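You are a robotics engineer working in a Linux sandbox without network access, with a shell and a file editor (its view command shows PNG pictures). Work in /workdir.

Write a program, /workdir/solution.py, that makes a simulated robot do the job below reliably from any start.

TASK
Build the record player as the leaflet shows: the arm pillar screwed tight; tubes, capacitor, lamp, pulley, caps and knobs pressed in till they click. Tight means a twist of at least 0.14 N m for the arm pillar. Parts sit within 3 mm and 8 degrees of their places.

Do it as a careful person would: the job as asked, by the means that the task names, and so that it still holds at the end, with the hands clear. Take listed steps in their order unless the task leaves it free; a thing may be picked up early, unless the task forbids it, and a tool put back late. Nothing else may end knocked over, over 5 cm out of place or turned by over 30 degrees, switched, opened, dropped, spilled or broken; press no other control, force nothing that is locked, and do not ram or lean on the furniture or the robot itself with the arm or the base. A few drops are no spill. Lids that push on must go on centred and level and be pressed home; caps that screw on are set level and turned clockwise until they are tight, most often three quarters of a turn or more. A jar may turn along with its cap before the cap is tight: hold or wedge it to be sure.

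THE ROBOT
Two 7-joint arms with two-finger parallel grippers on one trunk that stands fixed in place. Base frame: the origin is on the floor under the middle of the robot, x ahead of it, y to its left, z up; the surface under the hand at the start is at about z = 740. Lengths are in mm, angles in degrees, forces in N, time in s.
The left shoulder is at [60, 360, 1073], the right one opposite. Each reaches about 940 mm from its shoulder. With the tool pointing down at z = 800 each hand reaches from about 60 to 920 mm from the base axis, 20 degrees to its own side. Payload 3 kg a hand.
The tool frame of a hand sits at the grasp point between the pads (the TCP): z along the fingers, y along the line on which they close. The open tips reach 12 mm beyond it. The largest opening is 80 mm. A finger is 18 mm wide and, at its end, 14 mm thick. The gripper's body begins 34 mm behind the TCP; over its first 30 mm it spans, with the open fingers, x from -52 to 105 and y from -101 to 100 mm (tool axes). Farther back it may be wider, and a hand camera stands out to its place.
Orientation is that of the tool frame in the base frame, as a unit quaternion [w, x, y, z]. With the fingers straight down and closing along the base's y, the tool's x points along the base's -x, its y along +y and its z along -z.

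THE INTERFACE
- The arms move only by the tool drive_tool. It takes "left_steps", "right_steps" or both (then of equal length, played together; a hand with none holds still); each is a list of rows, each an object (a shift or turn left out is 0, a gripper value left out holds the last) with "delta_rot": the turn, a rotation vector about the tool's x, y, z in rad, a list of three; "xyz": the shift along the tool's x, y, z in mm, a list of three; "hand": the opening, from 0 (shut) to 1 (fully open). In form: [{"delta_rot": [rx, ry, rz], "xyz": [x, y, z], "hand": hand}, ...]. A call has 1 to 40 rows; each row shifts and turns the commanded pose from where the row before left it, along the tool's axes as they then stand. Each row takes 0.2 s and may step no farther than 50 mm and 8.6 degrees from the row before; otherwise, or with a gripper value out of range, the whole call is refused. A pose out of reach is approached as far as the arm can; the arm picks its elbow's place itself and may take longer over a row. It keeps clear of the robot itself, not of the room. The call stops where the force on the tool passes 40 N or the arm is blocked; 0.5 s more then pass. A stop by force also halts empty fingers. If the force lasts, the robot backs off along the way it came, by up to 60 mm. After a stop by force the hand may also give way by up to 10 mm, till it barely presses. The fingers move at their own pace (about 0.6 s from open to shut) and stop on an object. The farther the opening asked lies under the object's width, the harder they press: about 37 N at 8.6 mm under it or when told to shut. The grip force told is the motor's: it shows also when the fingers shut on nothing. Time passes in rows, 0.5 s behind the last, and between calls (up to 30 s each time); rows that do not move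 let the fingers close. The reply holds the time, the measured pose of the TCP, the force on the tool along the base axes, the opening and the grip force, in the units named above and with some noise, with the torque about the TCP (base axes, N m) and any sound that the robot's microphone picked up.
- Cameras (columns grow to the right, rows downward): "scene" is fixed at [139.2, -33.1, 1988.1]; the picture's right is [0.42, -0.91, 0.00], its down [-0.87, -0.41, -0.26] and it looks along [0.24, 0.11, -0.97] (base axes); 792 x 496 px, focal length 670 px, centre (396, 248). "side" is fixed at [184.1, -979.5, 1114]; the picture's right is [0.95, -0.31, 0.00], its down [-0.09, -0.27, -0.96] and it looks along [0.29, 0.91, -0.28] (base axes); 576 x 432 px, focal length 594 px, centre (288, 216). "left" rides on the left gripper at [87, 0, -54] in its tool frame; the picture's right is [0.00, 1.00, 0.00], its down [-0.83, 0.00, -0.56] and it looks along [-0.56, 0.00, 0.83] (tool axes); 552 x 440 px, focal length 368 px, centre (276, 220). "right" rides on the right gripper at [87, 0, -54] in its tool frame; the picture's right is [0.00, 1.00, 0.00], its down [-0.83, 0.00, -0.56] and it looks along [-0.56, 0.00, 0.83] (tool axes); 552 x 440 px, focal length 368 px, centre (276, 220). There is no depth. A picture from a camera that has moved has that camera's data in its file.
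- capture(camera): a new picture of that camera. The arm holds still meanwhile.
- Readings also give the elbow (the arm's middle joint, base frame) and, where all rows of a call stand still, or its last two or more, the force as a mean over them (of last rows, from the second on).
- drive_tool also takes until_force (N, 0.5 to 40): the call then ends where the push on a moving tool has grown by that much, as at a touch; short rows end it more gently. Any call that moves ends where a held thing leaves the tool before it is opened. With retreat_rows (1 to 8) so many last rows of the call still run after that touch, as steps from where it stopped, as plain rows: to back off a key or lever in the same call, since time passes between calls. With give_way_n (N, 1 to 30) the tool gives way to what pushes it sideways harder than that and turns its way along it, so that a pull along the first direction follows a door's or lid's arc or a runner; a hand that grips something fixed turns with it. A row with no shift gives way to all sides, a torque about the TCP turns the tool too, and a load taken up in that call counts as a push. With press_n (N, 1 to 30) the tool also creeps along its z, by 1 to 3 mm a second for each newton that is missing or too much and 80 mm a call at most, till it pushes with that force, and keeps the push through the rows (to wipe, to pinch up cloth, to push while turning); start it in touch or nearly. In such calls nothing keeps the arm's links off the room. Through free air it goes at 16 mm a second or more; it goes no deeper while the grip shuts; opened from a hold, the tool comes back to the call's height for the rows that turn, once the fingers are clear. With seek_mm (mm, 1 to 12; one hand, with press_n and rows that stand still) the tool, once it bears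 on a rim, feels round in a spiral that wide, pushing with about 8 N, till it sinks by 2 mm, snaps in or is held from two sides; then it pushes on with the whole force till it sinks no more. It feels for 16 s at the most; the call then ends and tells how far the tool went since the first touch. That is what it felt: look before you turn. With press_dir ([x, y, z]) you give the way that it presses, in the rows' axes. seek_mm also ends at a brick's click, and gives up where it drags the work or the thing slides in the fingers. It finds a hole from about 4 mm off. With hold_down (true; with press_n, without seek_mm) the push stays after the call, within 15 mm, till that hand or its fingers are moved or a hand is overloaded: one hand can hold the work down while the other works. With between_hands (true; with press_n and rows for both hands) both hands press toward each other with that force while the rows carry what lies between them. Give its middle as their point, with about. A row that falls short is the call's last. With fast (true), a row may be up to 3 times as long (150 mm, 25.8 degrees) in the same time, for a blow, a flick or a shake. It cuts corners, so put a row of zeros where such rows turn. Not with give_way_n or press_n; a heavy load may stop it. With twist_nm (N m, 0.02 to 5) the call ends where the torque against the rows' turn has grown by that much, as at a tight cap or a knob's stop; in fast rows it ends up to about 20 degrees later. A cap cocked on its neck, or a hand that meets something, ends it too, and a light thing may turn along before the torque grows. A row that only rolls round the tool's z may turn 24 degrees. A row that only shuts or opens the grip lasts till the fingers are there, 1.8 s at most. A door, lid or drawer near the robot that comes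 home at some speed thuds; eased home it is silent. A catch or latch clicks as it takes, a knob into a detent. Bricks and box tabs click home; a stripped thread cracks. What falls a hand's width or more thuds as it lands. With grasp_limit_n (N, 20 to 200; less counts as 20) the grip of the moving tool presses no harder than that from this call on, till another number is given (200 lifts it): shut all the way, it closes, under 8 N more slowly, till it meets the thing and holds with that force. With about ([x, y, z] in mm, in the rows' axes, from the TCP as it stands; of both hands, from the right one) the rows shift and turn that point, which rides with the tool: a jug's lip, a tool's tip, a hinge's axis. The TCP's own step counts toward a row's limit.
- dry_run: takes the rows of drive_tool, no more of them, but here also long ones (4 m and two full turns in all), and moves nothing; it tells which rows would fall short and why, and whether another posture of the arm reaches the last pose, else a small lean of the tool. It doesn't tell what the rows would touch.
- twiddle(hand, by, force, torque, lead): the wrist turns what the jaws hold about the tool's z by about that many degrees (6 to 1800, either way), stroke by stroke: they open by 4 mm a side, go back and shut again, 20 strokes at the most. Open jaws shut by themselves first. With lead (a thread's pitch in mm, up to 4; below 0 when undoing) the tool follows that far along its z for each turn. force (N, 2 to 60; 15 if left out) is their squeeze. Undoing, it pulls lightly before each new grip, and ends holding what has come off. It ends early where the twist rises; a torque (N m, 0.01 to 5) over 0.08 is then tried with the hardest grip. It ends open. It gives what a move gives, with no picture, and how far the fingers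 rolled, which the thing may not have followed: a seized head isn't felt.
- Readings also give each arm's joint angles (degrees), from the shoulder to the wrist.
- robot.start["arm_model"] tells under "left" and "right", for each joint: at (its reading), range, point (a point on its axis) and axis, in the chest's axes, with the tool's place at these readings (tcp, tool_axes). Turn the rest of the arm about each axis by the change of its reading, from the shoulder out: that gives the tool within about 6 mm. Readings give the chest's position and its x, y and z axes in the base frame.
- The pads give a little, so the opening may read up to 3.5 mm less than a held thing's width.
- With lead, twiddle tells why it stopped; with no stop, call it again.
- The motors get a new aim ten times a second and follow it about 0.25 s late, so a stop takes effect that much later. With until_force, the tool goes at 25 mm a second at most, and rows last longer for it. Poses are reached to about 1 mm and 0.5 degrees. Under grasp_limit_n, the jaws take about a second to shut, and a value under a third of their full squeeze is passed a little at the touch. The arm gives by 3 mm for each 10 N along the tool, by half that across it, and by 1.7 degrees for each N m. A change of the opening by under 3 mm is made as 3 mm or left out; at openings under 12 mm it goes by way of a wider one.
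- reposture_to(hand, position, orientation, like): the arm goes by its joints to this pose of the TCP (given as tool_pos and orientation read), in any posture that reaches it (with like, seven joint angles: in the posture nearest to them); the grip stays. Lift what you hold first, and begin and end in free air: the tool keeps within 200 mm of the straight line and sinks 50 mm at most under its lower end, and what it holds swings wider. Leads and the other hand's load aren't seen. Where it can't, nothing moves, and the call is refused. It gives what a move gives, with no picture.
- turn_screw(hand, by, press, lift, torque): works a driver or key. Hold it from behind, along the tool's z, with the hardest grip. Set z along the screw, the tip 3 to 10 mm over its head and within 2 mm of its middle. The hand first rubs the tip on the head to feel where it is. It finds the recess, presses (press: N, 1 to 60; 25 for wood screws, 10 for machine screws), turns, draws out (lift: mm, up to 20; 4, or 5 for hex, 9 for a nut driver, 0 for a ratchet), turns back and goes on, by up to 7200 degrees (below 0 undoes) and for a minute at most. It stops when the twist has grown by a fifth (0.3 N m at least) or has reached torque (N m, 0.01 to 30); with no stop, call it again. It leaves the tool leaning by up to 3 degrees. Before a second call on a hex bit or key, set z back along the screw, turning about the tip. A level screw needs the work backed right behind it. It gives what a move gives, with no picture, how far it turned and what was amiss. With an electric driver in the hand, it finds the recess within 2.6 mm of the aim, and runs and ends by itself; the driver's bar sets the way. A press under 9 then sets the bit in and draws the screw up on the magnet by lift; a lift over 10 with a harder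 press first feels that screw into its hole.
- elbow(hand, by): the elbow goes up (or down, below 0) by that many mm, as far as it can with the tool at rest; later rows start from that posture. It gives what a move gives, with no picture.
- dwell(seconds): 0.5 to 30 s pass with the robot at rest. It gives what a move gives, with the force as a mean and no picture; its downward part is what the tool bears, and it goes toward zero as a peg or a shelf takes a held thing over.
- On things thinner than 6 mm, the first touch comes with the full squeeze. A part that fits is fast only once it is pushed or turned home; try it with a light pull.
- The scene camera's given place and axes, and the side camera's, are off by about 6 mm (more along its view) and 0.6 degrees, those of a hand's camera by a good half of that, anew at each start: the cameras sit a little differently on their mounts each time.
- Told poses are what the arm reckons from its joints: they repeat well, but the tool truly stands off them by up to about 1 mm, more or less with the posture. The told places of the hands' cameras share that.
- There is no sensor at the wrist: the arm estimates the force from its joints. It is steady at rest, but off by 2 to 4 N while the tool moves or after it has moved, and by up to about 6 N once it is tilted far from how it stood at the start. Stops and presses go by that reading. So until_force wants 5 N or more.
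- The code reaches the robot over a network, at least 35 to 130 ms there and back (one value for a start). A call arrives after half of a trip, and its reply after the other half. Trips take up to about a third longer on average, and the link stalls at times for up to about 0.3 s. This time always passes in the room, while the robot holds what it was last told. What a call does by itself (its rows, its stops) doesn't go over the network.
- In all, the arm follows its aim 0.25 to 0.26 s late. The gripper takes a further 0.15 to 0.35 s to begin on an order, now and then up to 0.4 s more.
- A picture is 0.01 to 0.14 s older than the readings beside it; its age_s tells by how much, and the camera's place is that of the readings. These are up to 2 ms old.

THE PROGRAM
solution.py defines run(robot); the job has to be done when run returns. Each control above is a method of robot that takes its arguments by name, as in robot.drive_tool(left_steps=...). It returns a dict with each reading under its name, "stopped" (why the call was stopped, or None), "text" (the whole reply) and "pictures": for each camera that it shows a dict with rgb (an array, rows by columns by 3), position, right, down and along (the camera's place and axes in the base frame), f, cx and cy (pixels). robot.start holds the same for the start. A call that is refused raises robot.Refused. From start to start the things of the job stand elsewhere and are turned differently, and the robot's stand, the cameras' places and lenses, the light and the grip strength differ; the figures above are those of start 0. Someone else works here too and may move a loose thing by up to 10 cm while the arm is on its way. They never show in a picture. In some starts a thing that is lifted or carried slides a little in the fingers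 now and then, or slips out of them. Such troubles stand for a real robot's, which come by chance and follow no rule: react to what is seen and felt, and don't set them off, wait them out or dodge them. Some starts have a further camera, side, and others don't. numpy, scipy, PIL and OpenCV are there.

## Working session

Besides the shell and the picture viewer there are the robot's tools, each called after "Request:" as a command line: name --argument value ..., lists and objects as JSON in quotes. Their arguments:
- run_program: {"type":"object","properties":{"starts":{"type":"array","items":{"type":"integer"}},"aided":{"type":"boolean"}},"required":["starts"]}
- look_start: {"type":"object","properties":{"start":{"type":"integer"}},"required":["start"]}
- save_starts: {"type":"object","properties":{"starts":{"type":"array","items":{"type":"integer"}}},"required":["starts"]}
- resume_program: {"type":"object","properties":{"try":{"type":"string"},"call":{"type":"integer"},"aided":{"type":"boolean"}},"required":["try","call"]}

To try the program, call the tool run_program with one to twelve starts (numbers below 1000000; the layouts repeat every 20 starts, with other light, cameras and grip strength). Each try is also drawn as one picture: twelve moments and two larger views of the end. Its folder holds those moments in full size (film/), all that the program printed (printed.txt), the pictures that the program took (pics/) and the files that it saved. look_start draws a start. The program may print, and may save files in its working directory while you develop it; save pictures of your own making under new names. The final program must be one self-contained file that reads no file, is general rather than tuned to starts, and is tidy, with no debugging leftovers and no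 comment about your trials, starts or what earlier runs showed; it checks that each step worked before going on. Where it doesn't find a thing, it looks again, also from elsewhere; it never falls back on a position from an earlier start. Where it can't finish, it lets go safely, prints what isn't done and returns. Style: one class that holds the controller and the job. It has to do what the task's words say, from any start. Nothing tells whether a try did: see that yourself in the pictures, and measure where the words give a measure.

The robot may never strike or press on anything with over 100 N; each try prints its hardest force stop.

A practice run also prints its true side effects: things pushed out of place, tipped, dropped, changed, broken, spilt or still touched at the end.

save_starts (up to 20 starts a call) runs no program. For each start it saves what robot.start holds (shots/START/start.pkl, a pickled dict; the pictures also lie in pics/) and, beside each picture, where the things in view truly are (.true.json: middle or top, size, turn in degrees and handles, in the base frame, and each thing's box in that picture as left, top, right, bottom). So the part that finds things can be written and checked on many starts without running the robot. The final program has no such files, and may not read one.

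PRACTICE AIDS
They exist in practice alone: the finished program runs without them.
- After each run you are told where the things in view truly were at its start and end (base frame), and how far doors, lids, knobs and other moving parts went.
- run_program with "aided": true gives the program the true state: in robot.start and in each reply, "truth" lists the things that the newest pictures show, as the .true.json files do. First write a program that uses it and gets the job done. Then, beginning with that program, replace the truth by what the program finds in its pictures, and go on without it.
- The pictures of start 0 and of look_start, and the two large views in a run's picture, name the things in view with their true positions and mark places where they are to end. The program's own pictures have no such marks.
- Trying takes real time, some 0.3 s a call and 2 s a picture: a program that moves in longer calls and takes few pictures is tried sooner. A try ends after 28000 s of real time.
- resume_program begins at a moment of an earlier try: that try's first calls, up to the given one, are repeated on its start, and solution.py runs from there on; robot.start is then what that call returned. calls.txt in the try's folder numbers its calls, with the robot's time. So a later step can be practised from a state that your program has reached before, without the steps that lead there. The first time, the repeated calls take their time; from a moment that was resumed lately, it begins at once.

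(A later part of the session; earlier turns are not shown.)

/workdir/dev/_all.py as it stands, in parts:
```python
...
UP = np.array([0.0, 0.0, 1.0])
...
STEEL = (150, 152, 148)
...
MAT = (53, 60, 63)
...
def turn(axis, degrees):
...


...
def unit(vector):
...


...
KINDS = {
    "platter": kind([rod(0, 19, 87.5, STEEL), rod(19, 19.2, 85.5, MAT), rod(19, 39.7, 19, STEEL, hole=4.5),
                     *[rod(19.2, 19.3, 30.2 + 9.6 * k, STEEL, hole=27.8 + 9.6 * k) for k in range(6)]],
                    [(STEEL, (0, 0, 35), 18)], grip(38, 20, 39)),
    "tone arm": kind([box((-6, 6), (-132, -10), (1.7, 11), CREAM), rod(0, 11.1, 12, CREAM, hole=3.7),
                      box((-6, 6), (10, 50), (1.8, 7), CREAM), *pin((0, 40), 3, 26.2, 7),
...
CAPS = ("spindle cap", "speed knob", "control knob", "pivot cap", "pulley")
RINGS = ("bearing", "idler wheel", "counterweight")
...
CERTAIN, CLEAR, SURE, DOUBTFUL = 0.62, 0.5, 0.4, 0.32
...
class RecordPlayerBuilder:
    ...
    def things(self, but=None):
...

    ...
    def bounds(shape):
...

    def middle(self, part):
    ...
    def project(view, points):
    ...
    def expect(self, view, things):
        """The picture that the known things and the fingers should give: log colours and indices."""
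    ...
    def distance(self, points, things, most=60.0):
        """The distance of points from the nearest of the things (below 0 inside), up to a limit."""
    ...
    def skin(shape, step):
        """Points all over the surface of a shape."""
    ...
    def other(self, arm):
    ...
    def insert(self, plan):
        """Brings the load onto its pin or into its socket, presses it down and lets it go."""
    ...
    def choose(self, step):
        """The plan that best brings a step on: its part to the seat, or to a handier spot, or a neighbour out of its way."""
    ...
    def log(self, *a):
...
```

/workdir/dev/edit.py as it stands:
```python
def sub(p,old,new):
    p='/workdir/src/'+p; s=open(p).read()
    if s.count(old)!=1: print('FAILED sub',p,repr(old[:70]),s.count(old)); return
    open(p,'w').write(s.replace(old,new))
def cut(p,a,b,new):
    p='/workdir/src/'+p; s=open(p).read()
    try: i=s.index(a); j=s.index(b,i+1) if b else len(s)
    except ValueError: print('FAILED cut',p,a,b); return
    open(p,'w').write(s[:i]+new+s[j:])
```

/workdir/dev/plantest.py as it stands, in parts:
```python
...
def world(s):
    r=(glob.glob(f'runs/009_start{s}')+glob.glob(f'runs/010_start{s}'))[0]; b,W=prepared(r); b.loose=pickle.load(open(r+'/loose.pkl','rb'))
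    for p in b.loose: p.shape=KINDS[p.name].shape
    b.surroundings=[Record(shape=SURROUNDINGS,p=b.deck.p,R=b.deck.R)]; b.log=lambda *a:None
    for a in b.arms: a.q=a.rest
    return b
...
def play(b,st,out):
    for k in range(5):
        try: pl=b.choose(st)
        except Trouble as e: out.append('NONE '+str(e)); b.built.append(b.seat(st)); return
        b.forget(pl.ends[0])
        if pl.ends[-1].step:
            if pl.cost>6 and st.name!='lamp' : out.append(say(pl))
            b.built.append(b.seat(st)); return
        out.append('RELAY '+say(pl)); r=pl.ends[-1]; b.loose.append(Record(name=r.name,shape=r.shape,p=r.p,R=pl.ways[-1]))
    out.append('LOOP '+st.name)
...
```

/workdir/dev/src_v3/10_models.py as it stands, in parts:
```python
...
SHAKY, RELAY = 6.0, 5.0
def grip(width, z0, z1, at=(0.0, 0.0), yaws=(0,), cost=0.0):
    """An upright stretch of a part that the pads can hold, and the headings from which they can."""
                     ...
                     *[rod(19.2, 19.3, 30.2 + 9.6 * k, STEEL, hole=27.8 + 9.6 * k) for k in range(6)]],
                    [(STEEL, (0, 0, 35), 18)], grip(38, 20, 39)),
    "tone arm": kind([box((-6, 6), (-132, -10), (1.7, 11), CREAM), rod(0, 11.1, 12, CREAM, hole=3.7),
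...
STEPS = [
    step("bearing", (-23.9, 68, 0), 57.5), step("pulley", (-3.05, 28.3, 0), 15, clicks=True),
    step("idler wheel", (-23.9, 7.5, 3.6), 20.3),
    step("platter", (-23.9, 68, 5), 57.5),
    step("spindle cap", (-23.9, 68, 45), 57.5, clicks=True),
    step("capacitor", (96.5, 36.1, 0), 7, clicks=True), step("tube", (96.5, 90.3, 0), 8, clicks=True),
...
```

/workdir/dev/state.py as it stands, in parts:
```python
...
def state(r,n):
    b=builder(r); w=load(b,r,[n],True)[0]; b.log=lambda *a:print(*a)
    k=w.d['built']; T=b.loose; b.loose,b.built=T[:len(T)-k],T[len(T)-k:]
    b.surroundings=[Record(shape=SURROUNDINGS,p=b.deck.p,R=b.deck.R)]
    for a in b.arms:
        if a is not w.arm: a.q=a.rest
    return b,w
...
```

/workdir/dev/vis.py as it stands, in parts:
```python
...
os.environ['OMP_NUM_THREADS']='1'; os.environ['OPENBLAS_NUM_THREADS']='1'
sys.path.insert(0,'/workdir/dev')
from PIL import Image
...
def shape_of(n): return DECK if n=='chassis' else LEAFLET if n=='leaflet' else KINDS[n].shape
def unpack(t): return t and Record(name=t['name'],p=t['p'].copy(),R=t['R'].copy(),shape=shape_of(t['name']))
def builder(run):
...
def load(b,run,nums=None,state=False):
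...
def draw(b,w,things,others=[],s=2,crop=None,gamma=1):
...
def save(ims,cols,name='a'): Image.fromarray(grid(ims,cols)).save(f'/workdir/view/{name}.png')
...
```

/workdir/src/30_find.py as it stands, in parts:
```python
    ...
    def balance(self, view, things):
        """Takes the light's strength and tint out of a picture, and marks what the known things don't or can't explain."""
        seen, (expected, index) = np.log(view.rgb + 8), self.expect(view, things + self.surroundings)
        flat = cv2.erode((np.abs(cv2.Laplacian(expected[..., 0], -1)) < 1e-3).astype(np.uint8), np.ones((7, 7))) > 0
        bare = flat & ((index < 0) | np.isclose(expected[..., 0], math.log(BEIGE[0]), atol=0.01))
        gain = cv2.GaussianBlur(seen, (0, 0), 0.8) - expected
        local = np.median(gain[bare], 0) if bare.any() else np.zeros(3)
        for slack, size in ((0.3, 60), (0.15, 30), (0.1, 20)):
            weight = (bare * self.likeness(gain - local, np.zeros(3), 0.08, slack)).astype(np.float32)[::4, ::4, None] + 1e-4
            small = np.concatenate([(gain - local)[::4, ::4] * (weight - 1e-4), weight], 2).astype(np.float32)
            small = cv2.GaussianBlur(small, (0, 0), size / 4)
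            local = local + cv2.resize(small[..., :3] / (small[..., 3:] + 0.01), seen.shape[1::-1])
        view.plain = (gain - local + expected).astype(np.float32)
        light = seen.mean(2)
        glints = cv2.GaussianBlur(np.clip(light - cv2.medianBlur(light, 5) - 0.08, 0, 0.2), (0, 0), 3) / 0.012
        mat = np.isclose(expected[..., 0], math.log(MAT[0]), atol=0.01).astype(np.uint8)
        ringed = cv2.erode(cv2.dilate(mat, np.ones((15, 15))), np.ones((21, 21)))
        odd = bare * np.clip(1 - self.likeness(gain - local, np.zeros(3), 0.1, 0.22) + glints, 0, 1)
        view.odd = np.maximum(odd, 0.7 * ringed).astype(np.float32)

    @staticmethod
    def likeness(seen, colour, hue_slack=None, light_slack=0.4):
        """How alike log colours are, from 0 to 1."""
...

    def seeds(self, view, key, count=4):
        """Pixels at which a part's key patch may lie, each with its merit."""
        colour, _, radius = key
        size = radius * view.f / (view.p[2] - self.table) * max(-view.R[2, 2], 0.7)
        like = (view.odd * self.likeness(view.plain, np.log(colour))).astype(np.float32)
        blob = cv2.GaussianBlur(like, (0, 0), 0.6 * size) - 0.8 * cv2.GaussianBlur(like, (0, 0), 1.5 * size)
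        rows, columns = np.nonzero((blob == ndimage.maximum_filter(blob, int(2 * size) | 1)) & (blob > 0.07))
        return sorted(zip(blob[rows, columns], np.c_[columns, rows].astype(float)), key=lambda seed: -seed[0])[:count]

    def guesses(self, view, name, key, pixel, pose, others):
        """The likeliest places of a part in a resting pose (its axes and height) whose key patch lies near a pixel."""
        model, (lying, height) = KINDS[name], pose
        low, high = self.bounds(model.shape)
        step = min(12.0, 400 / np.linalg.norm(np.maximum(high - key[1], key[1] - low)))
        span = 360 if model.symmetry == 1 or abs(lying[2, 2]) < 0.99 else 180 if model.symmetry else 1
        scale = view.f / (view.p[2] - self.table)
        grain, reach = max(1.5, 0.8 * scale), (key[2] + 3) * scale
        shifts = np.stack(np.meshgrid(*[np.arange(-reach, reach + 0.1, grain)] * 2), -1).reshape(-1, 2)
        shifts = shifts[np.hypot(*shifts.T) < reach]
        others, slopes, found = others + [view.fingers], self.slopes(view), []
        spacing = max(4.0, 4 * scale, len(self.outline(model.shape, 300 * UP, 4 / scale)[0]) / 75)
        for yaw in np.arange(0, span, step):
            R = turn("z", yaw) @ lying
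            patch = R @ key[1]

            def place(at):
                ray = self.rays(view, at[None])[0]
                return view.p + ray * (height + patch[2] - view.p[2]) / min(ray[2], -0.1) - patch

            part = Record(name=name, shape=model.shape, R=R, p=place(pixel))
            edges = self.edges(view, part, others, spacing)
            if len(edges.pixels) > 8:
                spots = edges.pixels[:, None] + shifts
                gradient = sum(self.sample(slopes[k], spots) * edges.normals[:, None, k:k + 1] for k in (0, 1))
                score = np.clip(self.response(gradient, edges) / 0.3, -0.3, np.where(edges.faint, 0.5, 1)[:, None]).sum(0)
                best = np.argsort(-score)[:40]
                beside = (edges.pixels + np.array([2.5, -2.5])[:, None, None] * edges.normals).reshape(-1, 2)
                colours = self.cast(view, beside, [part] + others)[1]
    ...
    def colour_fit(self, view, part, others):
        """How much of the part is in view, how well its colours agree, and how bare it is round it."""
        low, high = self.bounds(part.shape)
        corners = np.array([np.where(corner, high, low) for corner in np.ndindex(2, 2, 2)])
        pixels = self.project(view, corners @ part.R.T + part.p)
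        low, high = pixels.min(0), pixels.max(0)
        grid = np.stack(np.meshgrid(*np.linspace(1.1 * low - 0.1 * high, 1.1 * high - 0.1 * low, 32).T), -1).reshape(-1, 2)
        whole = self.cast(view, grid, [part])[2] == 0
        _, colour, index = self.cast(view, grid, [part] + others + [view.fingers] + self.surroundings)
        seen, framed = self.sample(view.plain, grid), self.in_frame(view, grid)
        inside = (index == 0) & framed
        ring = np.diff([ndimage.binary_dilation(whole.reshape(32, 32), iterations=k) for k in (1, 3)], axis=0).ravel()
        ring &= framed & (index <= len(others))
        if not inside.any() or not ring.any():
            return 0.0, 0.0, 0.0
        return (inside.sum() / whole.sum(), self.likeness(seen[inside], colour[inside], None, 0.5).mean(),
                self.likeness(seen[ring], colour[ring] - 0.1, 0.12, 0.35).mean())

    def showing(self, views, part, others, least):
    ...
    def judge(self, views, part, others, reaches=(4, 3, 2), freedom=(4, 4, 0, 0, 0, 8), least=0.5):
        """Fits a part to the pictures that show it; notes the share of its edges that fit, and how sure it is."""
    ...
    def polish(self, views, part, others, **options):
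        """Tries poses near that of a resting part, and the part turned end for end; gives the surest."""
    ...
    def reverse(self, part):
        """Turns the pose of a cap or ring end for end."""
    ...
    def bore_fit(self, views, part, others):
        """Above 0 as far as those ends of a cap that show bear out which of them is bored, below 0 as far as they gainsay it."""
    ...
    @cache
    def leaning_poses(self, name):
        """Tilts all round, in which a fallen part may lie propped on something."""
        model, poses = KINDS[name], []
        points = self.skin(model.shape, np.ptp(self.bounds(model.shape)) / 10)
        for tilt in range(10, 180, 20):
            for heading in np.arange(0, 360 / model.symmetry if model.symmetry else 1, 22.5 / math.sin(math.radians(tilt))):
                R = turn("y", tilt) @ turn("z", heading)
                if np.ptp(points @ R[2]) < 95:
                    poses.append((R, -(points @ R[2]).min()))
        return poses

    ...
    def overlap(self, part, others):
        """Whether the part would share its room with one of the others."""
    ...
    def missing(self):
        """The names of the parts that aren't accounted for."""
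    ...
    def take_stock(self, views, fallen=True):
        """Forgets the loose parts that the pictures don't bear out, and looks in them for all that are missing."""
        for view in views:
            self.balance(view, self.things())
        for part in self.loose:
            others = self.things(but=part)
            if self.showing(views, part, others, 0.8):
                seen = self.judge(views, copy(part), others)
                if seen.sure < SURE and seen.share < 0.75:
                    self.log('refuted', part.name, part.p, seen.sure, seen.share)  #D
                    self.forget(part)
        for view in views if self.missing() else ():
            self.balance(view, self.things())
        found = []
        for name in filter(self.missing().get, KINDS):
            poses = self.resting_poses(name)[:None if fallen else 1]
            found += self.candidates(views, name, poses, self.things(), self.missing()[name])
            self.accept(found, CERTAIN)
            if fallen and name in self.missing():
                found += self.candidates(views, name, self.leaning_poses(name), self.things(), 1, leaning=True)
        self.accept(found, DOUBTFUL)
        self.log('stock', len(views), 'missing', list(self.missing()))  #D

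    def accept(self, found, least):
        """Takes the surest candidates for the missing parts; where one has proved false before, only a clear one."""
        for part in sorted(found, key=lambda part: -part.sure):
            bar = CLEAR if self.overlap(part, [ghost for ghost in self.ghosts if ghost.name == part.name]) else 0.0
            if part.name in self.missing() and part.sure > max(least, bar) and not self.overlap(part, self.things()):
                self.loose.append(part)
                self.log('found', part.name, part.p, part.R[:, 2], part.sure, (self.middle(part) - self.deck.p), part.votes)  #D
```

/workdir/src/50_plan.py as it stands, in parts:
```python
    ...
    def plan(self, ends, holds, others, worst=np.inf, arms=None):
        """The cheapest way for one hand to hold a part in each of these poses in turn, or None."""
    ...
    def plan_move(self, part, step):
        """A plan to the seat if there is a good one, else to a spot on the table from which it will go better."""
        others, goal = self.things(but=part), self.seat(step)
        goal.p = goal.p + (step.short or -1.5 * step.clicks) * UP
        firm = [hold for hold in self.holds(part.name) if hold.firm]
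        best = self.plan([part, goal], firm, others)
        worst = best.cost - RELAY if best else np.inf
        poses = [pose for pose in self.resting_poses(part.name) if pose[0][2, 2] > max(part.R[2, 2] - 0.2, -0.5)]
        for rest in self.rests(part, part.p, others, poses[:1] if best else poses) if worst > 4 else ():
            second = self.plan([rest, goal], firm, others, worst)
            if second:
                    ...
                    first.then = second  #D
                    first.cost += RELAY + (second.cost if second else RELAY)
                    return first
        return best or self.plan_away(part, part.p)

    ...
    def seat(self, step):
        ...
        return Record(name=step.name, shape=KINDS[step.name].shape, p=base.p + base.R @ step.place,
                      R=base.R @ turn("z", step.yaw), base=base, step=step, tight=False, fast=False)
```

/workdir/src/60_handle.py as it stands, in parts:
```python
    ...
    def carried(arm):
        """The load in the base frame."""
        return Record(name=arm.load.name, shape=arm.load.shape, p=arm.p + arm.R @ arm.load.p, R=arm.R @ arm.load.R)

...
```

View /workdir/view/a.png

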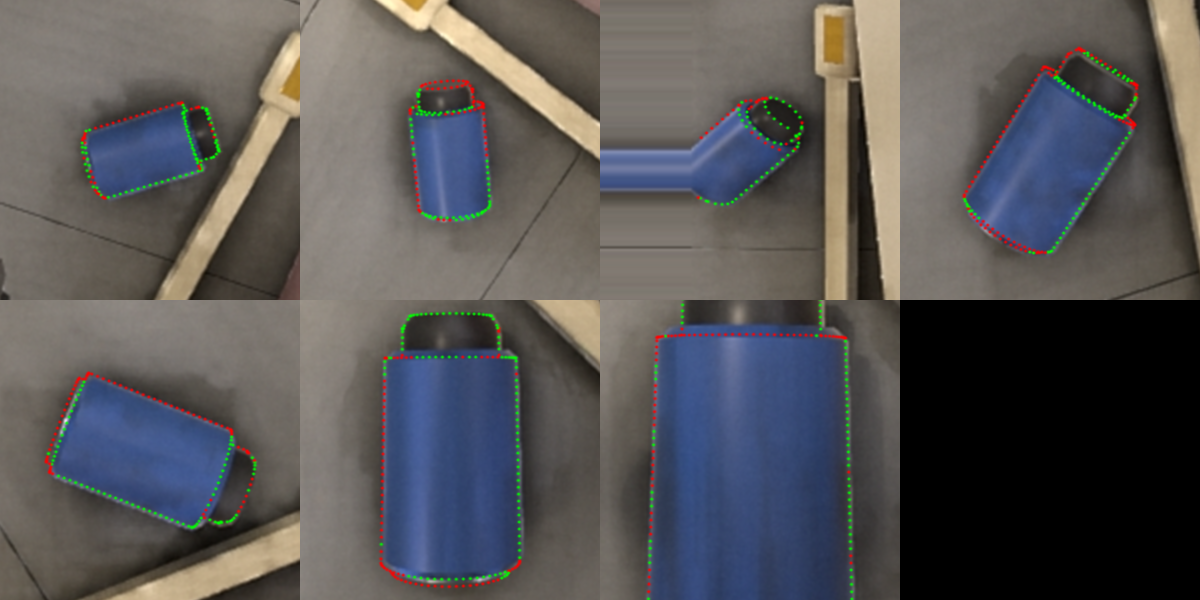

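```bash
cd /workdir; cat > dev/t2.py <<'E'
import sys; sys.path.insert(0,'/workdir/dev')
from edit import *
sub('30_find.py','''        view.odd = np.maximum(odd, 0.7 * ringed).astype(np.float32)
''','''        view.odd = np.maximum(odd, 0.7 * ringed).astype(np.float32)
        view.expected = expected
        view.on_chassis = np.isin(index, [k for k, thing in enumerate(things) if thing is self.deck or hasattr(thing, "step")])
''')
cut('30_find.py','''    def seeds(self, view''','''    def guesses(''','''    def seeds(self, views, name):
        """Pixels at which a key patch of a part may lie, the likeliest first."""
        seeds = []
        for view, key in product(views, KINDS[name].keys):
            colour, size = np.log(key[0]), key[2] * view.f / (view.p[2] - self.table) * max(-view.R[2, 2], 0.7)
            usual = cv2.dilate(self.likeness(view.expected, colour, None, 0.7).astype(np.float32), np.ones((13, 13)))
            foreign = view.on_chassis * np.clip(1 - 4 * usual, 0, 1)
            like = (np.maximum(view.odd, foreign) * self.likeness(view.plain, colour)).astype(np.float32)
            blob = cv2.GaussianBlur(like, (0, 0), 0.6 * size) - 0.8 * cv2.GaussianBlur(like, (0, 0), 1.5 * size)
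            peaks = np.argwhere((blob == ndimage.maximum_filter(blob, int(2 * size) | 1)) & (blob > 0.07))
            seeds += [Record(merit=blob[peak], pixel=np.array(peak[::-1], float), view=view, key=key)
                      for peak in sorted(map(tuple, peaks), key=lambda peak: -blob[peak])[:4]]
        return sorted(seeds, key=lambda seed: -seed.merit)

    def sightings(self, seeds, others):
        """The seeds that other pictures bear out best, each with the point at which they meet."""
        eyes, merits = np.array([seed.view.p for seed in seeds]), np.array([seed.merit for seed in seeds])
        rays, heights = np.vstack([self.rays(seed.view, seed.pixel[None]) for seed in seeds]), self.table + np.arange(4, 170, 2.0)
        for seed, eye, ray in zip(seeds, eyes, rays):
            points = eye + np.outer((heights - eye[2]) / min(ray[2], -0.1), ray)
            misses = np.linalg.norm(np.cross(points[:, None] - eyes, rays), axis=2) / seed.key[2]
            votes = np.exp(-2 * misses ** 2) @ (merits * [other.key is seed.key and other.view is not seed.view for other in seeds])
            votes *= self.distance(points, others + self.surroundings) > 0
            seed.point, seed.votes = points[votes.argmax()], votes.max() * seed.merit
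        chosen = []
        for seed in sorted(seeds, key=lambda seed: -seed.votes):
            if seed.votes > 0.004 and sum(np.linalg.norm(seed.point - other.point) < 25 for other in chosen) < 2:
                chosen.append(seed)
        return chosen

''')
sub('30_find.py','''    def guesses(self, view, name, key, pixel, pose, others):
        """The likeliest places of a part in a resting pose (its axes and height) whose key patch lies near a pixel."""
        model, (lying, height) = KINDS[name], pose
''','''    def guesses(self, seed, name, lying, height, others):
        """The likeliest places and headings of a part, with a given tilt and height, whose key patch lies near a seed."""
        model, view, key, pixel = KINDS[name], seed.view, seed.key, seed.pixel
''')
cut('30_find.py','''    @cache
    def leaning_poses''','''    @staticmethod
    def alike(''','''    @cache
    def tilts(self, name):
        """Tilts all round, in which a fallen part may lie propped on something."""
        model, step = KINDS[name], 10 if name == "platter" else 20
        points = self.skin(model.shape, np.ptp(self.bounds(model.shape)) / 10)
        ways = [turn("y", tilt) @ turn("z", heading) for tilt in range(step // 2, 180, step)
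                for heading in np.arange(0, 360 / model.symmetry if model.symmetry else 1, 22.5 / math.sin(math.radians(tilt)))]
        return [R for R in ways if np.ptp(points @ R[2]) < 150]

    def levels(self, seed, others):
        """The heights of the tops on which something that shows at a seed may lie."""
        eye, ray = seed.view.p, self.rays(seed.view, seed.pixel[None])[0]
        for top in [self.table] + [thing.p[2] + thing.shape[0].high[2] for thing in others if thing.name in ("chassis", "platter")]:
            point = eye + ray * (top + 10 - eye[2]) / min(ray[2], -0.1)
            above, below = self.distance(np.array([point, point - 10 * UP]), others)
            if above > 0 and (top == self.table or below < 1) and self.distance(point - 10 * UP, self.surroundings) > 0:
                yield top

    def candidates(self, views, name, poses, others, wanted):
        """The places at which the pictures may show a part of this kind in one of the resting poses."""
        found = []
        for seed in self.seeds(views, name)[:40]:
            certain = [part for part in found if part.sure > CERTAIN]
            if len(certain) >= wanted:
                break
            for top, (R, height) in product(self.levels(seed, others + certain), poses):
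                for part in self.guesses(seed, name, R, top + height, others):
                    if not any(self.alike(part, old) for old in found) and not self.overlap(part, certain):
                        found.append(self.judge(views, part, others))
        best = self.shortlist(views, found, others, 3 + min(len(poses), 5))
        for part in best:
            part.sure *= 1.0 if part.R[2] @ poses[0][0][2] > 0.95 else 0.92
        return best

    def propped(self, views, name, others):
        """The poses in which the pictures may show a part of this kind leaning on something."""
        seeds, found, freedom = self.seeds(views, name)[:60], [], (4, 4, 4, 6, 6, 8)
        for seed, R in product(self.sightings(seeds, others)[:4] if seeds else (), self.tilts(name)):
            for part in self.guesses(seed, name, R, seed.point[2] - R[2] @ seed.key[1], others):
                found.append(self.judge(views, part, others, (6, 4, 3, 2), freedom))
        best = self.shortlist(views, found, others, 6, freedom=freedom)
        for part in best:
            surface = self.skin(part.shape, 3.0) @ part.R.T + part.p
            gap = self.distance(surface, others).min()
            flaw = max(gap - 3, -gap - 2, self.table - surface[:, 2].min() - 2, 0)
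            part.flaw = flaw  #D
            part.sure, part.propped = 0.85 * part.sure * math.exp(-flaw / 4), True
        return best

    def shortlist(self, views, found, others, count, **options):
        """The surest few of a part's poses that truly differ, polished and with the right end up."""
        best = []
        for part in sorted(found, key=lambda part: -part.sure):
            rivals = [other for other in best if other.R[2] @ part.R[2] > 0.95]
            if len(best) < count and part.sure > SURE / 2 and not self.overlap(part, rivals):
                best.append(self.polish(views, part, others, **options))
        for part in best:
            if self.bore_fit(views, part, others) < 0 if part.name in CAPS else part.name in RINGS and part.R[2, 2] < 0:
                self.reverse(part)
            part.votes = part.name in CAPS and self.bore_fit(views, part, others)  #D
        return best

''')
sub('30_find.py','''found += self.candidates(views, name, self.leaning_poses(name), self.things(), 1, leaning=True)''','''found += self.propped(views, name, self.things())''')
sub('30_find.py','''part = Record(name=name, shape=model.shape, R=R, p=place(pixel))''','''part = Record(name=name, shape=model.shape, R=R, p=place(pixel), propped=False)''')
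sub('30_find.py','''(self.middle(part) - self.deck.p), part.votes)  #D''','''(self.middle(part) - self.deck.p), part.votes, 'propped' * part.propped)  #D''')
E
python dev/t2.py; sed -i 's/^    b.surroundings=\[Record(shape=SURROUNDINGS,p=b.deck.p,R=b.deck.R)\]$/&\n    for t in b.built: t.step=None/' dev/state.py; cat > dev/leantest.py <<'E'
from state import *
cases=[('202',[94,95,96,97],'spindle cap',[73.2,59.4,17.2],65),('207',[96,97,98,99],'platter',[31.4,224.4,-5.8],26),('208',[75,76,77,78],'platter',[2.4,140,33.8],21),('207',[159,160,161,162],'capacitor',[88.4,35.4,32.2],18),('207',[149,150],'capacitor',[-11.6,-252.6,-45.8],90),
 ('202',[98,99],'spindle cap',[73.2,59.4,17.2],65),('207',[100,101],'platter',[31.4,224.4,-5.8],26),('208',[79,80],'platter',[2.4,140,33.8],21),('207',[163,164],'capacitor',[88.4,35.4,32.2],18)]
ims=[]
for r,ns,name,c,tilt in [cases[int(k)] for k in sys.argv[1:]] or cases:
    r='runs/026_start'+r; b,w=state(r,ns[0]); W=load(b,r,ns); t=time.time()
    b.loose=[p for p in b.loose if p.name!=name]
    for v in W: b.balance(v,b.things())
    S=b.seeds(W,name); print(name,c,tilt,'sightings',[((s.point-b.deck.p).round(),round(s.votes,3)) for s in b.sightings(S,b.things())[:4]])
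    F=sorted(b.propped(W,name,b.things()),key=lambda p:-p.sure)
    for p in F[:3]: print('   ',round(p.sure,2),'flaw %.1f'%p.flaw,(b.middle(p)-b.deck.p).round(1),'tilt %.0f'%np.degrees(np.arccos(p.R[2,2])),np.round(p.terms,2),'%.0f s'%(time.time()-t))
    ims+=[draw(b,v,F[:1],b.things(),1,crop=240) for v in W[:2] if F]
save(ims,6)
E
timeout 540 python dev/leantest.py
```

```text
spindle cap [73.2, 59.4, 17.2] 65 sightings [(array([73., 59., 10.]), np.float64(0.439)), (array([71., 58., 22.]), np.float64(0.415))]
    0.21 flaw 0.5 [68.4 57.8 17.5] tilt 85 [0.63 0.65 0.32 4.  ] 14 s
    0.11 flaw 2.7 [74.9 60.5  6.5] tilt 12 [0.51 0.56 0.4  4.  ] 14 s
    0.09 flaw 4.1 [73.2 60.  10.6] tilt 47 [0.63 0.58 0.42 4.  ] 14 s
platter [31.4, 224.4, -5.8] 26 sightings [(array([ 29., 231.,  24.]), np.float64(0.143)), (array([ 30., 234.,  22.]), np.float64(0.143)), (array([-37., 187.,   2.]), np.float64(0.097)), (array([-41., 188.,  -4.]), np.float64(0.079))]
    0.66 flaw 0.0 [ 31.3 224.3  -6.2] tilt 26 [0.97 0.74 0.87 3.  ] 56 s
    0.11 flaw 3.2 [ 36.3 231.6  43.2] tilt 146 [0.4  0.63 0.88 2.  ] 56 s
    0.05 flaw 7.0 [ 31.5 227.   -2. ] tilt 15 [0.51 0.6  0.86 3.  ] 56 s
platter [2.4, 140, 33.8] 21 sightings [(array([194.,  83.,  -2.]), np.float64(0.173)), (array([252.,  36., -58.]), np.float64(0.122)), (array([252.,  34., -58.]), np.float64(0.122)), (array([179.,  83.,   8.]), np.float64(0.119))]
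    0.19 flaw 0.0 [179.4  83.2  20.3] tilt 134 [0.29 0.81 0.75 3.  ] 51 s
    0.19 flaw 0.0 [187.6  62.   18.6] tilt 136 [0.29 0.76 0.74 4.  ] 51 s
    0.09 flaw 3.2 [271.6  40.5 -42.3] tilt 163 [0.32 0.76 0.74 2.  ] 51 s
capacitor [88.4, 35.4, 32.2] 18 sightings [(array([100.,  36.,   8.]), np.float64(0.111)), (array([99., 39.,  8.]), np.float64(0.107))]
    0.29 flaw 1.5 [88.5 37.1 31.7] tilt 18 [0.82 0.5  0.7  4.  ] 6 s
capacitor [-11.6, -252.6, -45.8] 90 sightings [(array([ -10., -255.,  -44.]), np.float64(0.33)), (array([  -9., -254.,  -44.]), np.float64(0.33))]
    0.14 flaw 4.9 [ -11.4 -251.   -50.9] tilt 88 [0.69 0.85 0.8  2.  ] 6 s
    0.02 flaw 10.8 [  -6.5 -256.6  -50.9] tilt 63 [0.5  0.7  0.78 2.  ] 6 s
    0.0 flaw 18.7 [ -11.8 -249.3  -55.7] tilt 120 [0.54 0.75 0.66 2.  ] 6 s
spindle cap [73.2, 59.4, 17.2] 65 sightings [(array([72., 59., 12.]), np.float64(0.194)), (array([72., 56., 12.]), np.float64(0.193))]
    0.1 flaw 4.1 [72.  60.   8.5] tilt 11 [0.7  0.71 0.33 2.  ] 8 s
    0.1 flaw 3.4 [73.2 61.8  7.4] tilt 19 [0.55 0.69 0.34 2.  ] 8 s
    0.06 flaw 6.1 [71.4 61.  12.6] tilt 38 [0.65 0.69 0.38 2.  ] 8 s
platter [31.4, 224.4, -5.8] 26 sightings [(array([ 32., 230.,  18.]), np.float64(0.102)), (array([ 32., 232.,  18.]), np.float64(0.102)), (array([-41., 186., -14.]), np.float64(0.034)), (array([-41., 188., -14.]), np.float64(0.034))]
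    0.67 flaw 0.0 [ 31.5 224.5  -6.8] tilt 26 [0.97 0.74 0.89 2.  ] 63 s
    0.21 flaw 0.0 [-36.3 215.6  -1. ] tilt 134 [0.34 0.66 0.81 2.  ] 63 s
    0.17 flaw 1.5 [ 32.4 243.6  28.4] tilt 154 [0.4  0.64 0.85 2.  ] 63 s
platter [2.4, 140, 33.8] 21 sightings [(array([  4., 166.,  46.]), np.float64(0.028)), (array([  5., 162.,  44.]), np.float64(0.028))]
    0.53 flaw 0.7 [  2.2 140.   33.4] tilt 22 [0.95 0.7  0.89 2.  ] 46 s
    0.23 flaw 0.8 [  1.6 143.   32.5] tilt 15 [0.45 0.6  0.89 2.  ] 46 s
    0.07 flaw 4.0 [  1.7 148.   51.7] tilt 146 [0.33 0.55 0.89 2.  ] 46 s
capacitor [88.4, 35.4, 32.2] 18 sightings [(array([94., 30., 34.]), np.float64(0.076)), (array([94., 35., 34.]), np.float64(0.076))]
    0.25 flaw 1.5 [89.  37.4 30.4] tilt 19 [0.72 0.61 0.58 2.  ] 9 s
```

```bash
cd /workdir; cat > dev/t.py <<'E'
from state import *
r='runs/026_start202'; b,w=state(r,94); W=load(b,r,range(94,102)); O=b.things()
for v in W: b.balance(v,O)
name='spindle cap'; c=b.deck.p+[73.2,59.4,17.2]; res=[]
for yaw in range(0,360,20):
  for tilt in (65,115):
    R=turn('z',yaw)@turn('y',tilt); p=Record(name=name,shape=KINDS[name].shape,R=R,p=c-R[:,2]*8)
    b.judge(W[:4],p,O,(4,3,2),(1,1,1,6,6,8)); res.append(p)
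res.sort(key=lambda p:-p.sure)
for p in res[:4]: print(round(p.sure,2),np.round(p.terms,2),b.middle(p)-b.deck.p,p.R[:,2])
ims=[draw(b,v,res[:1],O,4,crop=280) for v in W[:4]]
def plain(v):
    im=np.clip(np.exp(v.plain)-8,0,255).astype('u1'); px=b.project(v,c)
    return cv2.resize(cv2.getRectSubPix(im,(70,70),tuple(map(float,px))),None,fx=4,fy=4)
def exp(v):
    im=np.clip(np.exp(b.expect(v,O+res[:1])[0])-8,0,255).astype('u1'); px=b.project(v,c)
    return cv2.resize(cv2.getRectSubPix(im,(70,70),tuple(map(float,px))),None,fx=4,fy=4)
save(ims+[plain(v) for v in W[:4]]+[exp(v) for v in W[:4]],4)
E
python dev/t.py
```

```text
0.3 [0.62 0.61 0.38 4.  ] [72.9  57.91 17.  ] [ 0.9  -0.05  0.44]
0.29 [0.6  0.63 0.36 4.  ] [72.51 58.06 16.48] [0.92 0.08 0.39]
0.25 [0.53 0.57 0.4  4.  ] [74.01 59.11 18.08] [ 0.85 -0.19  0.48]
0.25 [0.54 0.48 0.44 4.  ] [73.14 60.11 16.88] [-0.92  0.03  0.4 ]
```

View /workdir/view/a.png

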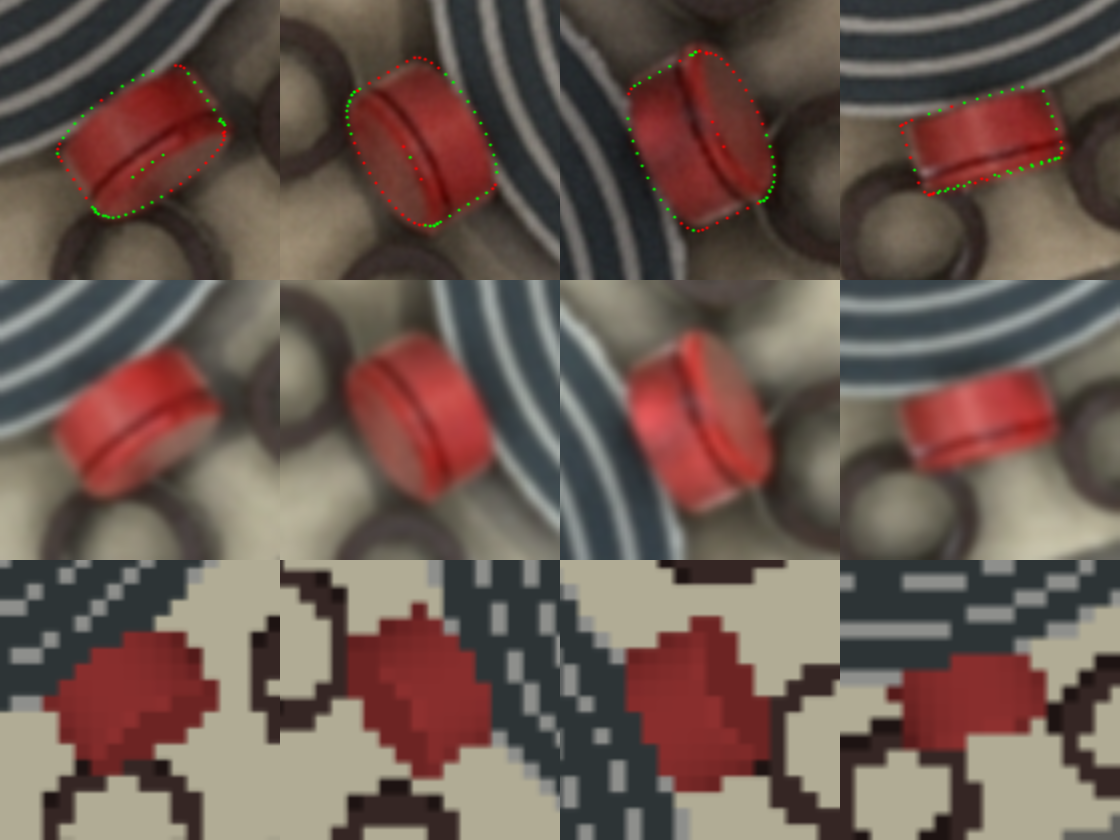

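```bash
cd /workdir; cat > dev/t2.py <<'E'
import sys; sys.path.insert(0,'/workdir/dev')
from edit import *
sub('30_find.py','''        return (inside.sum() / whole.sum(), self.likeness(seen[inside], colour[inside], None, 0.5).mean(),
                self.likeness(seen[ring], colour[ring] - 0.1, 0.12, 0.35).mean())
''','''        apart = (index[ring] > 0) * (0.75 - self.likeness(seen[ring], np.median(seen[inside], 0), None, 0.5))
        return (inside.sum() / whole.sum(), self.likeness(seen[inside], colour[inside], None, 0.5).mean(),
                np.maximum(self.likeness(seen[ring], colour[ring] - 0.1, 0.12, 0.35), apart).mean())
''')
sub('30_find.py','''flaw = max(gap - 3, -gap - 2, self.table''','''flaw = max(abs(gap) - 3.5, self.table''')
sub('30_find.py','''            if part.name in self.missing() and part.sure > max(least, bar) and not self.overlap(part, self.things()):''',
'''            room = not self.overlap(part, self.loose if part.propped else self.things())
            if part.name in self.missing() and part.sure > max(least, bar) and room:''')
sub('10_models.py','''[(STEEL, (0, 0, 35), 18)], grip(38, 20, 39)),''','''[(STEEL, (0, 0, 35), 18), (MAT, (0, 0, 19), 50)], grip(38, 20, 39)),''')
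sub('30_find.py','''(key[2] + 3) * scale''','''(min(key[2], 18) + 3) * scale''')
sub('50_plan.py','''        best = self.plan([part, goal], firm, others)
''','''        best = None if part.propped else self.plan([part, goal], firm, others)
''')
sub('50_plan.py','''                    first.cost += RELAY + (second.cost if second else RELAY)
''','''                    first.cost += RELAY + (second.cost if second else RELAY)
                    first.firm &= not part.propped
''')
sub('60_handle.py','''p=arm.p + arm.R @ arm.load.p, R=arm.R @ arm.load.R)''','''p=arm.p + arm.R @ arm.load.p, R=arm.R @ arm.load.R,
                      propped=False)''')
sub('50_plan.py','''step=step, tight=False, fast=False)''','''step=step, tight=False, fast=False, propped=False)''')
E
python dev/t2.py; sed -i 's/def unpack(t): return t and Record(name=t/def unpack(t): return t and Record(propped=False,name=t/' dev/vis.py; sed -i 's/for p in b.loose: p.shape=KINDS\[p.name\].shape/for p in b.loose: p.shape,p.propped=KINDS[p.name].shape,False/; s/b.loose.append(Record(name=r.name/b.loose.append(Record(propped=False,name=r.name/' dev/plantest.py
cat >> dev/leantest.py <<'E'
E
python - <<'E'
s=open('/workdir/dev/leantest.py').read()
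s=s.replace("    ims+=","""    if F and F[0].sure>.3 and os.environ.get('PLAN'):
        b.loose.append(F[0]); t=time.time(); st=[s for s in STEPS if s.name==name][0]
        try:
            pl=b.choose(st); print('    PLAN',pl.ends[0].name,pl.arm.side,round(pl.cost,1),pl.firm,pl.width,pl.gaps,'to',pl.ends[-1].p-b.deck.p,pl.ways[-1][:,2],'%.0f s'%(time.time()-t))
        except RuntimeError as e: print(e)
    ims+=""").replace("round(s.votes,3))","round(float(s.votes),3))").replace("(s.point-b.deck.p).round()","(s.point-b.deck.p).round().tolist()")
open('/workdir/dev/leantest.py','w').write(s)
E
(PLAN=1 timeout 540 python dev/leantest.py 0 1 3 5 8 > /tmp/a.txt 2>&1 &  PLAN=1 timeout 540 python dev/leantest.py 2 4 6 7 > /tmp/b.txt 2>&1; wait); cat /tmp/a.txt /tmp/b.txt
```

```text
spindle cap [73.2, 59.4, 17.2] 65 sightings [([73.0, 59.0, 10.0], 0.439), ([71.0, 58.0, 22.0], 0.415)]
    0.32 flaw 0.0 [68.4 57.8 17.5] tilt 85 [0.63 0.65 0.55 4.  ] 15 s
    0.2 flaw 1.2 [74.9 60.5  6.5] tilt 12 [0.51 0.56 0.69 4.  ] 15 s
    0.18 flaw 2.6 [73.2 60.  10.6] tilt 47 [0.63 0.58 0.69 4.  ] 15 s
    PLAN spindle cap left 14.8 False 31.8 [8.0, 8.0] to [ 80.23 299.94 -62.  ] [0. 0. 1.] 9 s
platter [31.4, 224.4, -5.8] 26 sightings [([-15.0, 243.0, -6.0], 0.148), ([-24.0, 235.0, 14.0], 0.146), ([29.0, 231.0, 24.0], 0.143), ([30.0, 234.0, 22.0], 0.143)]
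    0.67 flaw 0.0 [ 31.3 224.3  -6.2] tilt 26 [0.97 0.74 0.89 3.  ] 74 s
    0.17 flaw 1.7 [ 36.3 231.6  43.2] tilt 146 [0.4  0.63 0.89 2.  ] 74 s
    0.08 flaw 5.5 [ 31.5 227.   -2. ] tilt 15 [0.51 0.6  0.88 3.  ] 74 s
    PLAN platter left 7.8 False 38 [8.0, 8.0] to [121.17 339.59 -62.  ] [0. 0. 1.] 7 s
capacitor [88.4, 35.4, 32.2] 18 sightings [([100.0, 36.0, 8.0], 0.111), ([99.0, 39.0, 8.0], 0.107)]
    0.45 flaw 0.0 [88.5 37.1 31.7] tilt 18 [0.82 0.5  0.86 4.  ] 8 s
    PLAN capacitor left 6.8 False 31.6 [8.0, 8.0] to [ 61.03 299.79 -62.  ] [0. 0. 1.] 11 s
spindle cap [73.2, 59.4, 17.2] 65 sightings [([72.0, 59.0, 12.0], 0.194), ([72.0, 56.0, 12.0], 0.193)]
    0.21 flaw 2.6 [72.  60.   8.5] tilt 11 [0.7  0.71 0.67 2.  ] 9 s
    0.17 flaw 2.6 [73.1 61.9  6.2] tilt 161 [0.6 0.7 0.6 2. ] 9 s
    0.12 flaw 4.6 [71.4 61.  12.6] tilt 38 [0.65 0.69 0.69 2.  ] 9 s
capacitor [88.4, 35.4, 32.2] 18 sightings [([94.0, 30.0, 34.0], 0.076), ([94.0, 35.0, 34.0], 0.076)]
    0.43 flaw 0.0 [88.8 37.4 30.5] tilt 19 [0.7  0.62 0.82 2.  ] 8 s
    PLAN capacitor left 6.7 False 31.6 [8.0, 8.0] to [ 61.03 299.79 -62.  ] [0. 0. 1.] 10 s
platter [2.4, 140, 33.8] 21 sightings [([-49.0, 124.0, 56.0], 0.208), ([-51.0, 123.0, 60.0], 0.2), ([194.0, 83.0, -2.0], 0.173), ([252.0, 36.0, -58.0], 0.122)]
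    0.09 flaw 3.2 [271.6  40.5 -42.3] tilt 163 [0.32 0.76 0.74 2.  ] 65 s
    0.0 flaw 33.0 [261.3  43.1 -46.5] tilt 144 [0.41 0.77 0.78 2.  ] 65 s
    0.0 flaw 35.9 [229.6  29.9 -73.3] tilt 5 [0.37 0.71 0.67 3.  ] 65 s
capacitor [-11.6, -252.6, -45.8] 90 sightings [([-10.0, -255.0, -44.0], 0.33), ([-9.0, -254.0, -44.0], 0.33)]
    0.16 flaw 4.4 [ -11.4 -251.   -50.9] tilt 88 [0.69 0.85 0.81 2.  ] 9 s
    0.02 flaw 10.3 [  -6.5 -256.6  -50.9] tilt 63 [0.5  0.7  0.78 2.  ] 9 s
    0.0 flaw 18.7 [ -11.8 -249.3  -55.7] tilt 120 [0.54 0.75 0.66 2.  ] 9 s
platter [31.4, 224.4, -5.8] 26 sightings [([32.0, 230.0, 18.0], 0.102), ([32.0, 232.0, 18.0], 0.102), ([34.0, 179.0, 92.0], 0.076), ([30.0, 178.0, 92.0], 0.074)]
    0.67 flaw 0.0 [ 31.5 224.5  -6.8] tilt 26 [0.97 0.74 0.9  2.  ] 76 s
    0.19 flaw 1.0 [ 32.4 243.6  28.4] tilt 154 [0.4  0.64 0.86 2.  ] 76 s
    0.14 flaw 1.4 [ 37.1 237.4  35.4] tilt 133 [0.31 0.68 0.85 2.  ] 76 s
    PLAN platter left 7.8 False 38 [8.0, 8.0] to [121.17 339.59 -62.  ] [0. 0. 1.] 6 s
platter [2.4, 140, 33.8] 21 sightings [([-49.0, 112.0, 30.0], 0.067), ([-52.0, 121.0, 32.0], 0.067), ([27.0, 94.0, 106.0], 0.028), ([4.0, 166.0, 46.0], 0.028)]
    0.64 flaw 0.0 [  2.2 140.   33.4] tilt 22 [0.95 0.69 0.91 2.  ] 74 s
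    0.07 flaw 4.4 [  0.6 149.3  20.7] tilt 4 [0.38 0.53 0.89 2.  ] 74 s
    0.02 flaw 8.8 [  1.2 146.3  29.7] tilt 43 [0.36 0.53 0.79 2.  ] 74 s
    PLAN platter left 7.2 False 38 [8.0, 8.0] to [120.08 499.98 -62.  ] [0. 0. 1.] 4 s
```

```bash
cd /workdir; cat > dev/t2.py <<'E'
import sys; sys.path.insert(0,'/workdir/dev')
from edit import *
sub('10_models.py','''[(STEEL, (0, 0, 35), 18), (MAT, (0, 0, 19), 50)], grip(38, 20, 39)),''','''[(STEEL, (0, 0, 35), 18)], grip(38, 20, 39)),''')
sub('30_find.py','''(min(key[2], 18) + 3) * scale''','''(key[2] + 3) * scale''')
sub('30_find.py','''            foreign = view.on_chassis * np.clip(1 - 4 * usual, 0, 1)
            like = (np.maximum(view.odd, foreign) * self.likeness(view.plain, colour)).astype(np.float32)
''','''            odd = np.maximum(view.odd, view.on_chassis * np.clip(1 - 4 * usual, 0, 1))
            if name == "platter":
                odd = cv2.morphologyEx(odd, cv2.MORPH_CLOSE, np.ones((int(3 * size),) * 2))
            like = (odd * self.likeness(view.plain, colour)).astype(np.float32)
''')
cut('30_find.py','''        model, step = KINDS[name], 10 if''','''    def levels(''','''        model, angles = KINDS[name], range(5, 60, 10) if name == "platter" else range(10, 180, 20)
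        points = self.skin(model.shape, np.ptp(self.bounds(model.shape)) / 10)
        ways = [turn("y", tilt) @ turn("z", heading) for tilt in angles
                for heading in np.arange(0, 360 / model.symmetry if model.symmetry else 1, 22.5 / math.sin(math.radians(tilt)))]
        return [R for R in ways if name == "platter" or np.ptp(points @ R[2]) < 95]

''')
sub('30_find.py','''                found.append(self.judge(views, part, others, (6, 4, 3, 2), freedom))
''','''                for shift in np.outer([0, -8, 8], unit(seed.point - seed.view.p)):
                    moved = copy(part)
                    moved.p = part.p + shift
                    found.append(self.judge(views, moved, others, (5, 3, 2), freedom))
''')
E
python dev/t2.py; (timeout 540 python dev/leantest.py 0 1 3 5 8 > /tmp/a.txt 2>&1 &  timeout 540 python dev/leantest.py 2 4 6 7 > /tmp/b.txt 2>&1; wait); cat /tmp/a.txt /tmp/b.txt
```

```text
spindle cap [73.2, 59.4, 17.2] 65 sightings [([73.0, 59.0, 10.0], 0.439), ([71.0, 58.0, 22.0], 0.415)]
    0.17 flaw 2.2 [72.3 59.1  7.2] tilt 6 [0.52 0.66 0.69 3.  ] 21 s
    0.15 flaw 2.9 [65.1 59.3 10.4] tilt 80 [0.59 0.68 0.54 4.  ] 21 s
    0.14 flaw 3.7 [72.5 59.3 13.2] tilt 126 [0.64 0.59 0.65 4.  ] 21 s
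platter [31.4, 224.4, -5.8] 26 sightings [([28.0, 228.0, 18.0], 0.271), ([27.0, 227.0, 18.0], 0.27), ([-45.0, 194.0, -14.0], 0.146), ([-41.0, 189.0, -6.0], 0.124)]
    0.67 flaw 0.0 [ 31.3 224.3  -6.2] tilt 26 [0.97 0.74 0.89 3.  ] 61 s
    0.03 flaw 8.6 [ 22.3 216.5  19.5] tilt 36 [0.42 0.58 0.86 3.  ] 61 s
    0.01 flaw 10.2 [ 24.3 218.3  10.4] tilt 54 [0.33 0.59 0.78 3.  ] 61 s
capacitor [88.4, 35.4, 32.2] 18 sightings [([100.0, 36.0, 8.0], 0.111), ([99.0, 39.0, 8.0], 0.107)]
    0.46 flaw 0.0 [88.5 37.2 31.7] tilt 18 [0.81 0.51 0.86 4.  ] 9 s
spindle cap [73.2, 59.4, 17.2] 65 sightings [([72.0, 59.0, 12.0], 0.194), ([72.0, 56.0, 12.0], 0.193)]
    0.19 flaw 2.6 [72.  60.2  8.2] tilt 12 [0.64 0.71 0.66 2.  ] 13 s
    0.12 flaw 4.6 [71.5 60.9 12.8] tilt 38 [0.65 0.69 0.69 2.  ] 13 s
    0.11 flaw 4.0 [71.1 57.3 14.5] tilt 12 [0.51 0.68 0.68 2.  ] 13 s
capacitor [88.4, 35.4, 32.2] 18 sightings [([94.0, 30.0, 34.0], 0.076), ([94.0, 35.0, 34.0], 0.076)]
    0.43 flaw 0.0 [88.9 37.4 30.5] tilt 19 [0.72 0.62 0.82 2.  ] 11 s
    0.31 flaw 0.0 [93.7 35.5 32.2] tilt 31 [0.53 0.54 0.84 2.  ] 11 s
platter [2.4, 140, 33.8] 21 sightings [([208.0, 77.0, -28.0], 0.179), ([207.0, 79.0, -24.0], 0.176), ([183.0, 74.0, -58.0], 0.173), ([200.0, 84.0, 72.0], 0.141)]
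    0.0 flaw 48.6 [186.9  64.  -76.8] tilt 11 [0.3  0.71 0.7  4.  ] 34 s
capacitor [-11.6, -252.6, -45.8] 90 sightings [([-10.0, -255.0, -44.0], 0.33), ([-9.0, -254.0, -44.0], 0.33)]
    0.17 flaw 4.3 [ -11.5 -250.8  -50.9] tilt 89 [0.73 0.85 0.81 2.  ] 9 s
    0.01 flaw 13.0 [  -6.8 -257.2  -50.4] tilt 60 [0.48 0.66 0.79 2.  ] 9 s
    0.01 flaw 14.8 [ -12.4 -253.   -43.3] tilt 121 [0.51 0.69 0.83 2.  ] 9 s
platter [31.4, 224.4, -5.8] 26 sightings [([30.0, 230.0, 10.0], 0.154), ([30.0, 230.0, 10.0], 0.154), ([75.0, 158.0, 2.0], 0.047), ([72.0, 155.0, 2.0], 0.046)]
    0.68 flaw 0.0 [ 31.5 224.5  -6.8] tilt 26 [0.97 0.74 0.9  2.  ] 62 s
    0.04 flaw 7.7 [ 22.2 222.4  -3.9] tilt 13 [0.42 0.53 0.89 2.  ] 62 s
    0.0 flaw 22.1 [ 33.5 233.3 -12.3] tilt 43 [0.4  0.56 0.81 2.  ] 62 s
platter [2.4, 140, 33.8] 21 sightings [([7.0, 150.0, 52.0], 0.063), ([7.0, 153.0, 54.0], 0.063)]
    0.65 flaw 0.0 [  2.2 140.   33.4] tilt 22 [0.95 0.71 0.91 2.  ] 41 s
    0.24 flaw 0.0 [ 12.1 137.2  34.3] tilt 12 [0.4  0.52 0.92 2.  ] 41 s
    0.01 flaw 13.5 [  2.1 140.3  31.7] tilt 43 [0.35 0.49 0.82 2.  ] 41 s
```

```bash
cd /workdir; cat > dev/t.py <<'E'
from state import *
r='runs/026_start208'; b,w=state(r,75); W=load(b,r,range(75,79)); O=b.things()
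A,B,C=[],[],[]
for v in W:
    b.balance(v,O); im=np.clip(np.exp(v.plain)-8,0,255).astype('u1').copy()
    for s in b.seeds([v],'platter'):
        cv2.circle(im,tuple(s.pixel.astype(int)),8,(255,0,0),2); cv2.putText(im,'%.2f'%s.merit,tuple(s.pixel.astype(int)+10),0,.7,(255,0,0),2)
    A.append(im); B.append(np.repeat((v.odd*255).astype('u1')[...,None],3,2)); C.append(np.repeat((b.likeness(v.plain,np.log(STEEL))*255).astype('u1')[...,None],3,2))
save([cv2.resize(i,None,fx=.6,fy=.6,interpolation=cv2.INTER_AREA) for i in A+B+C],4)
E
python dev/t.py
```

```text
(no output)
```

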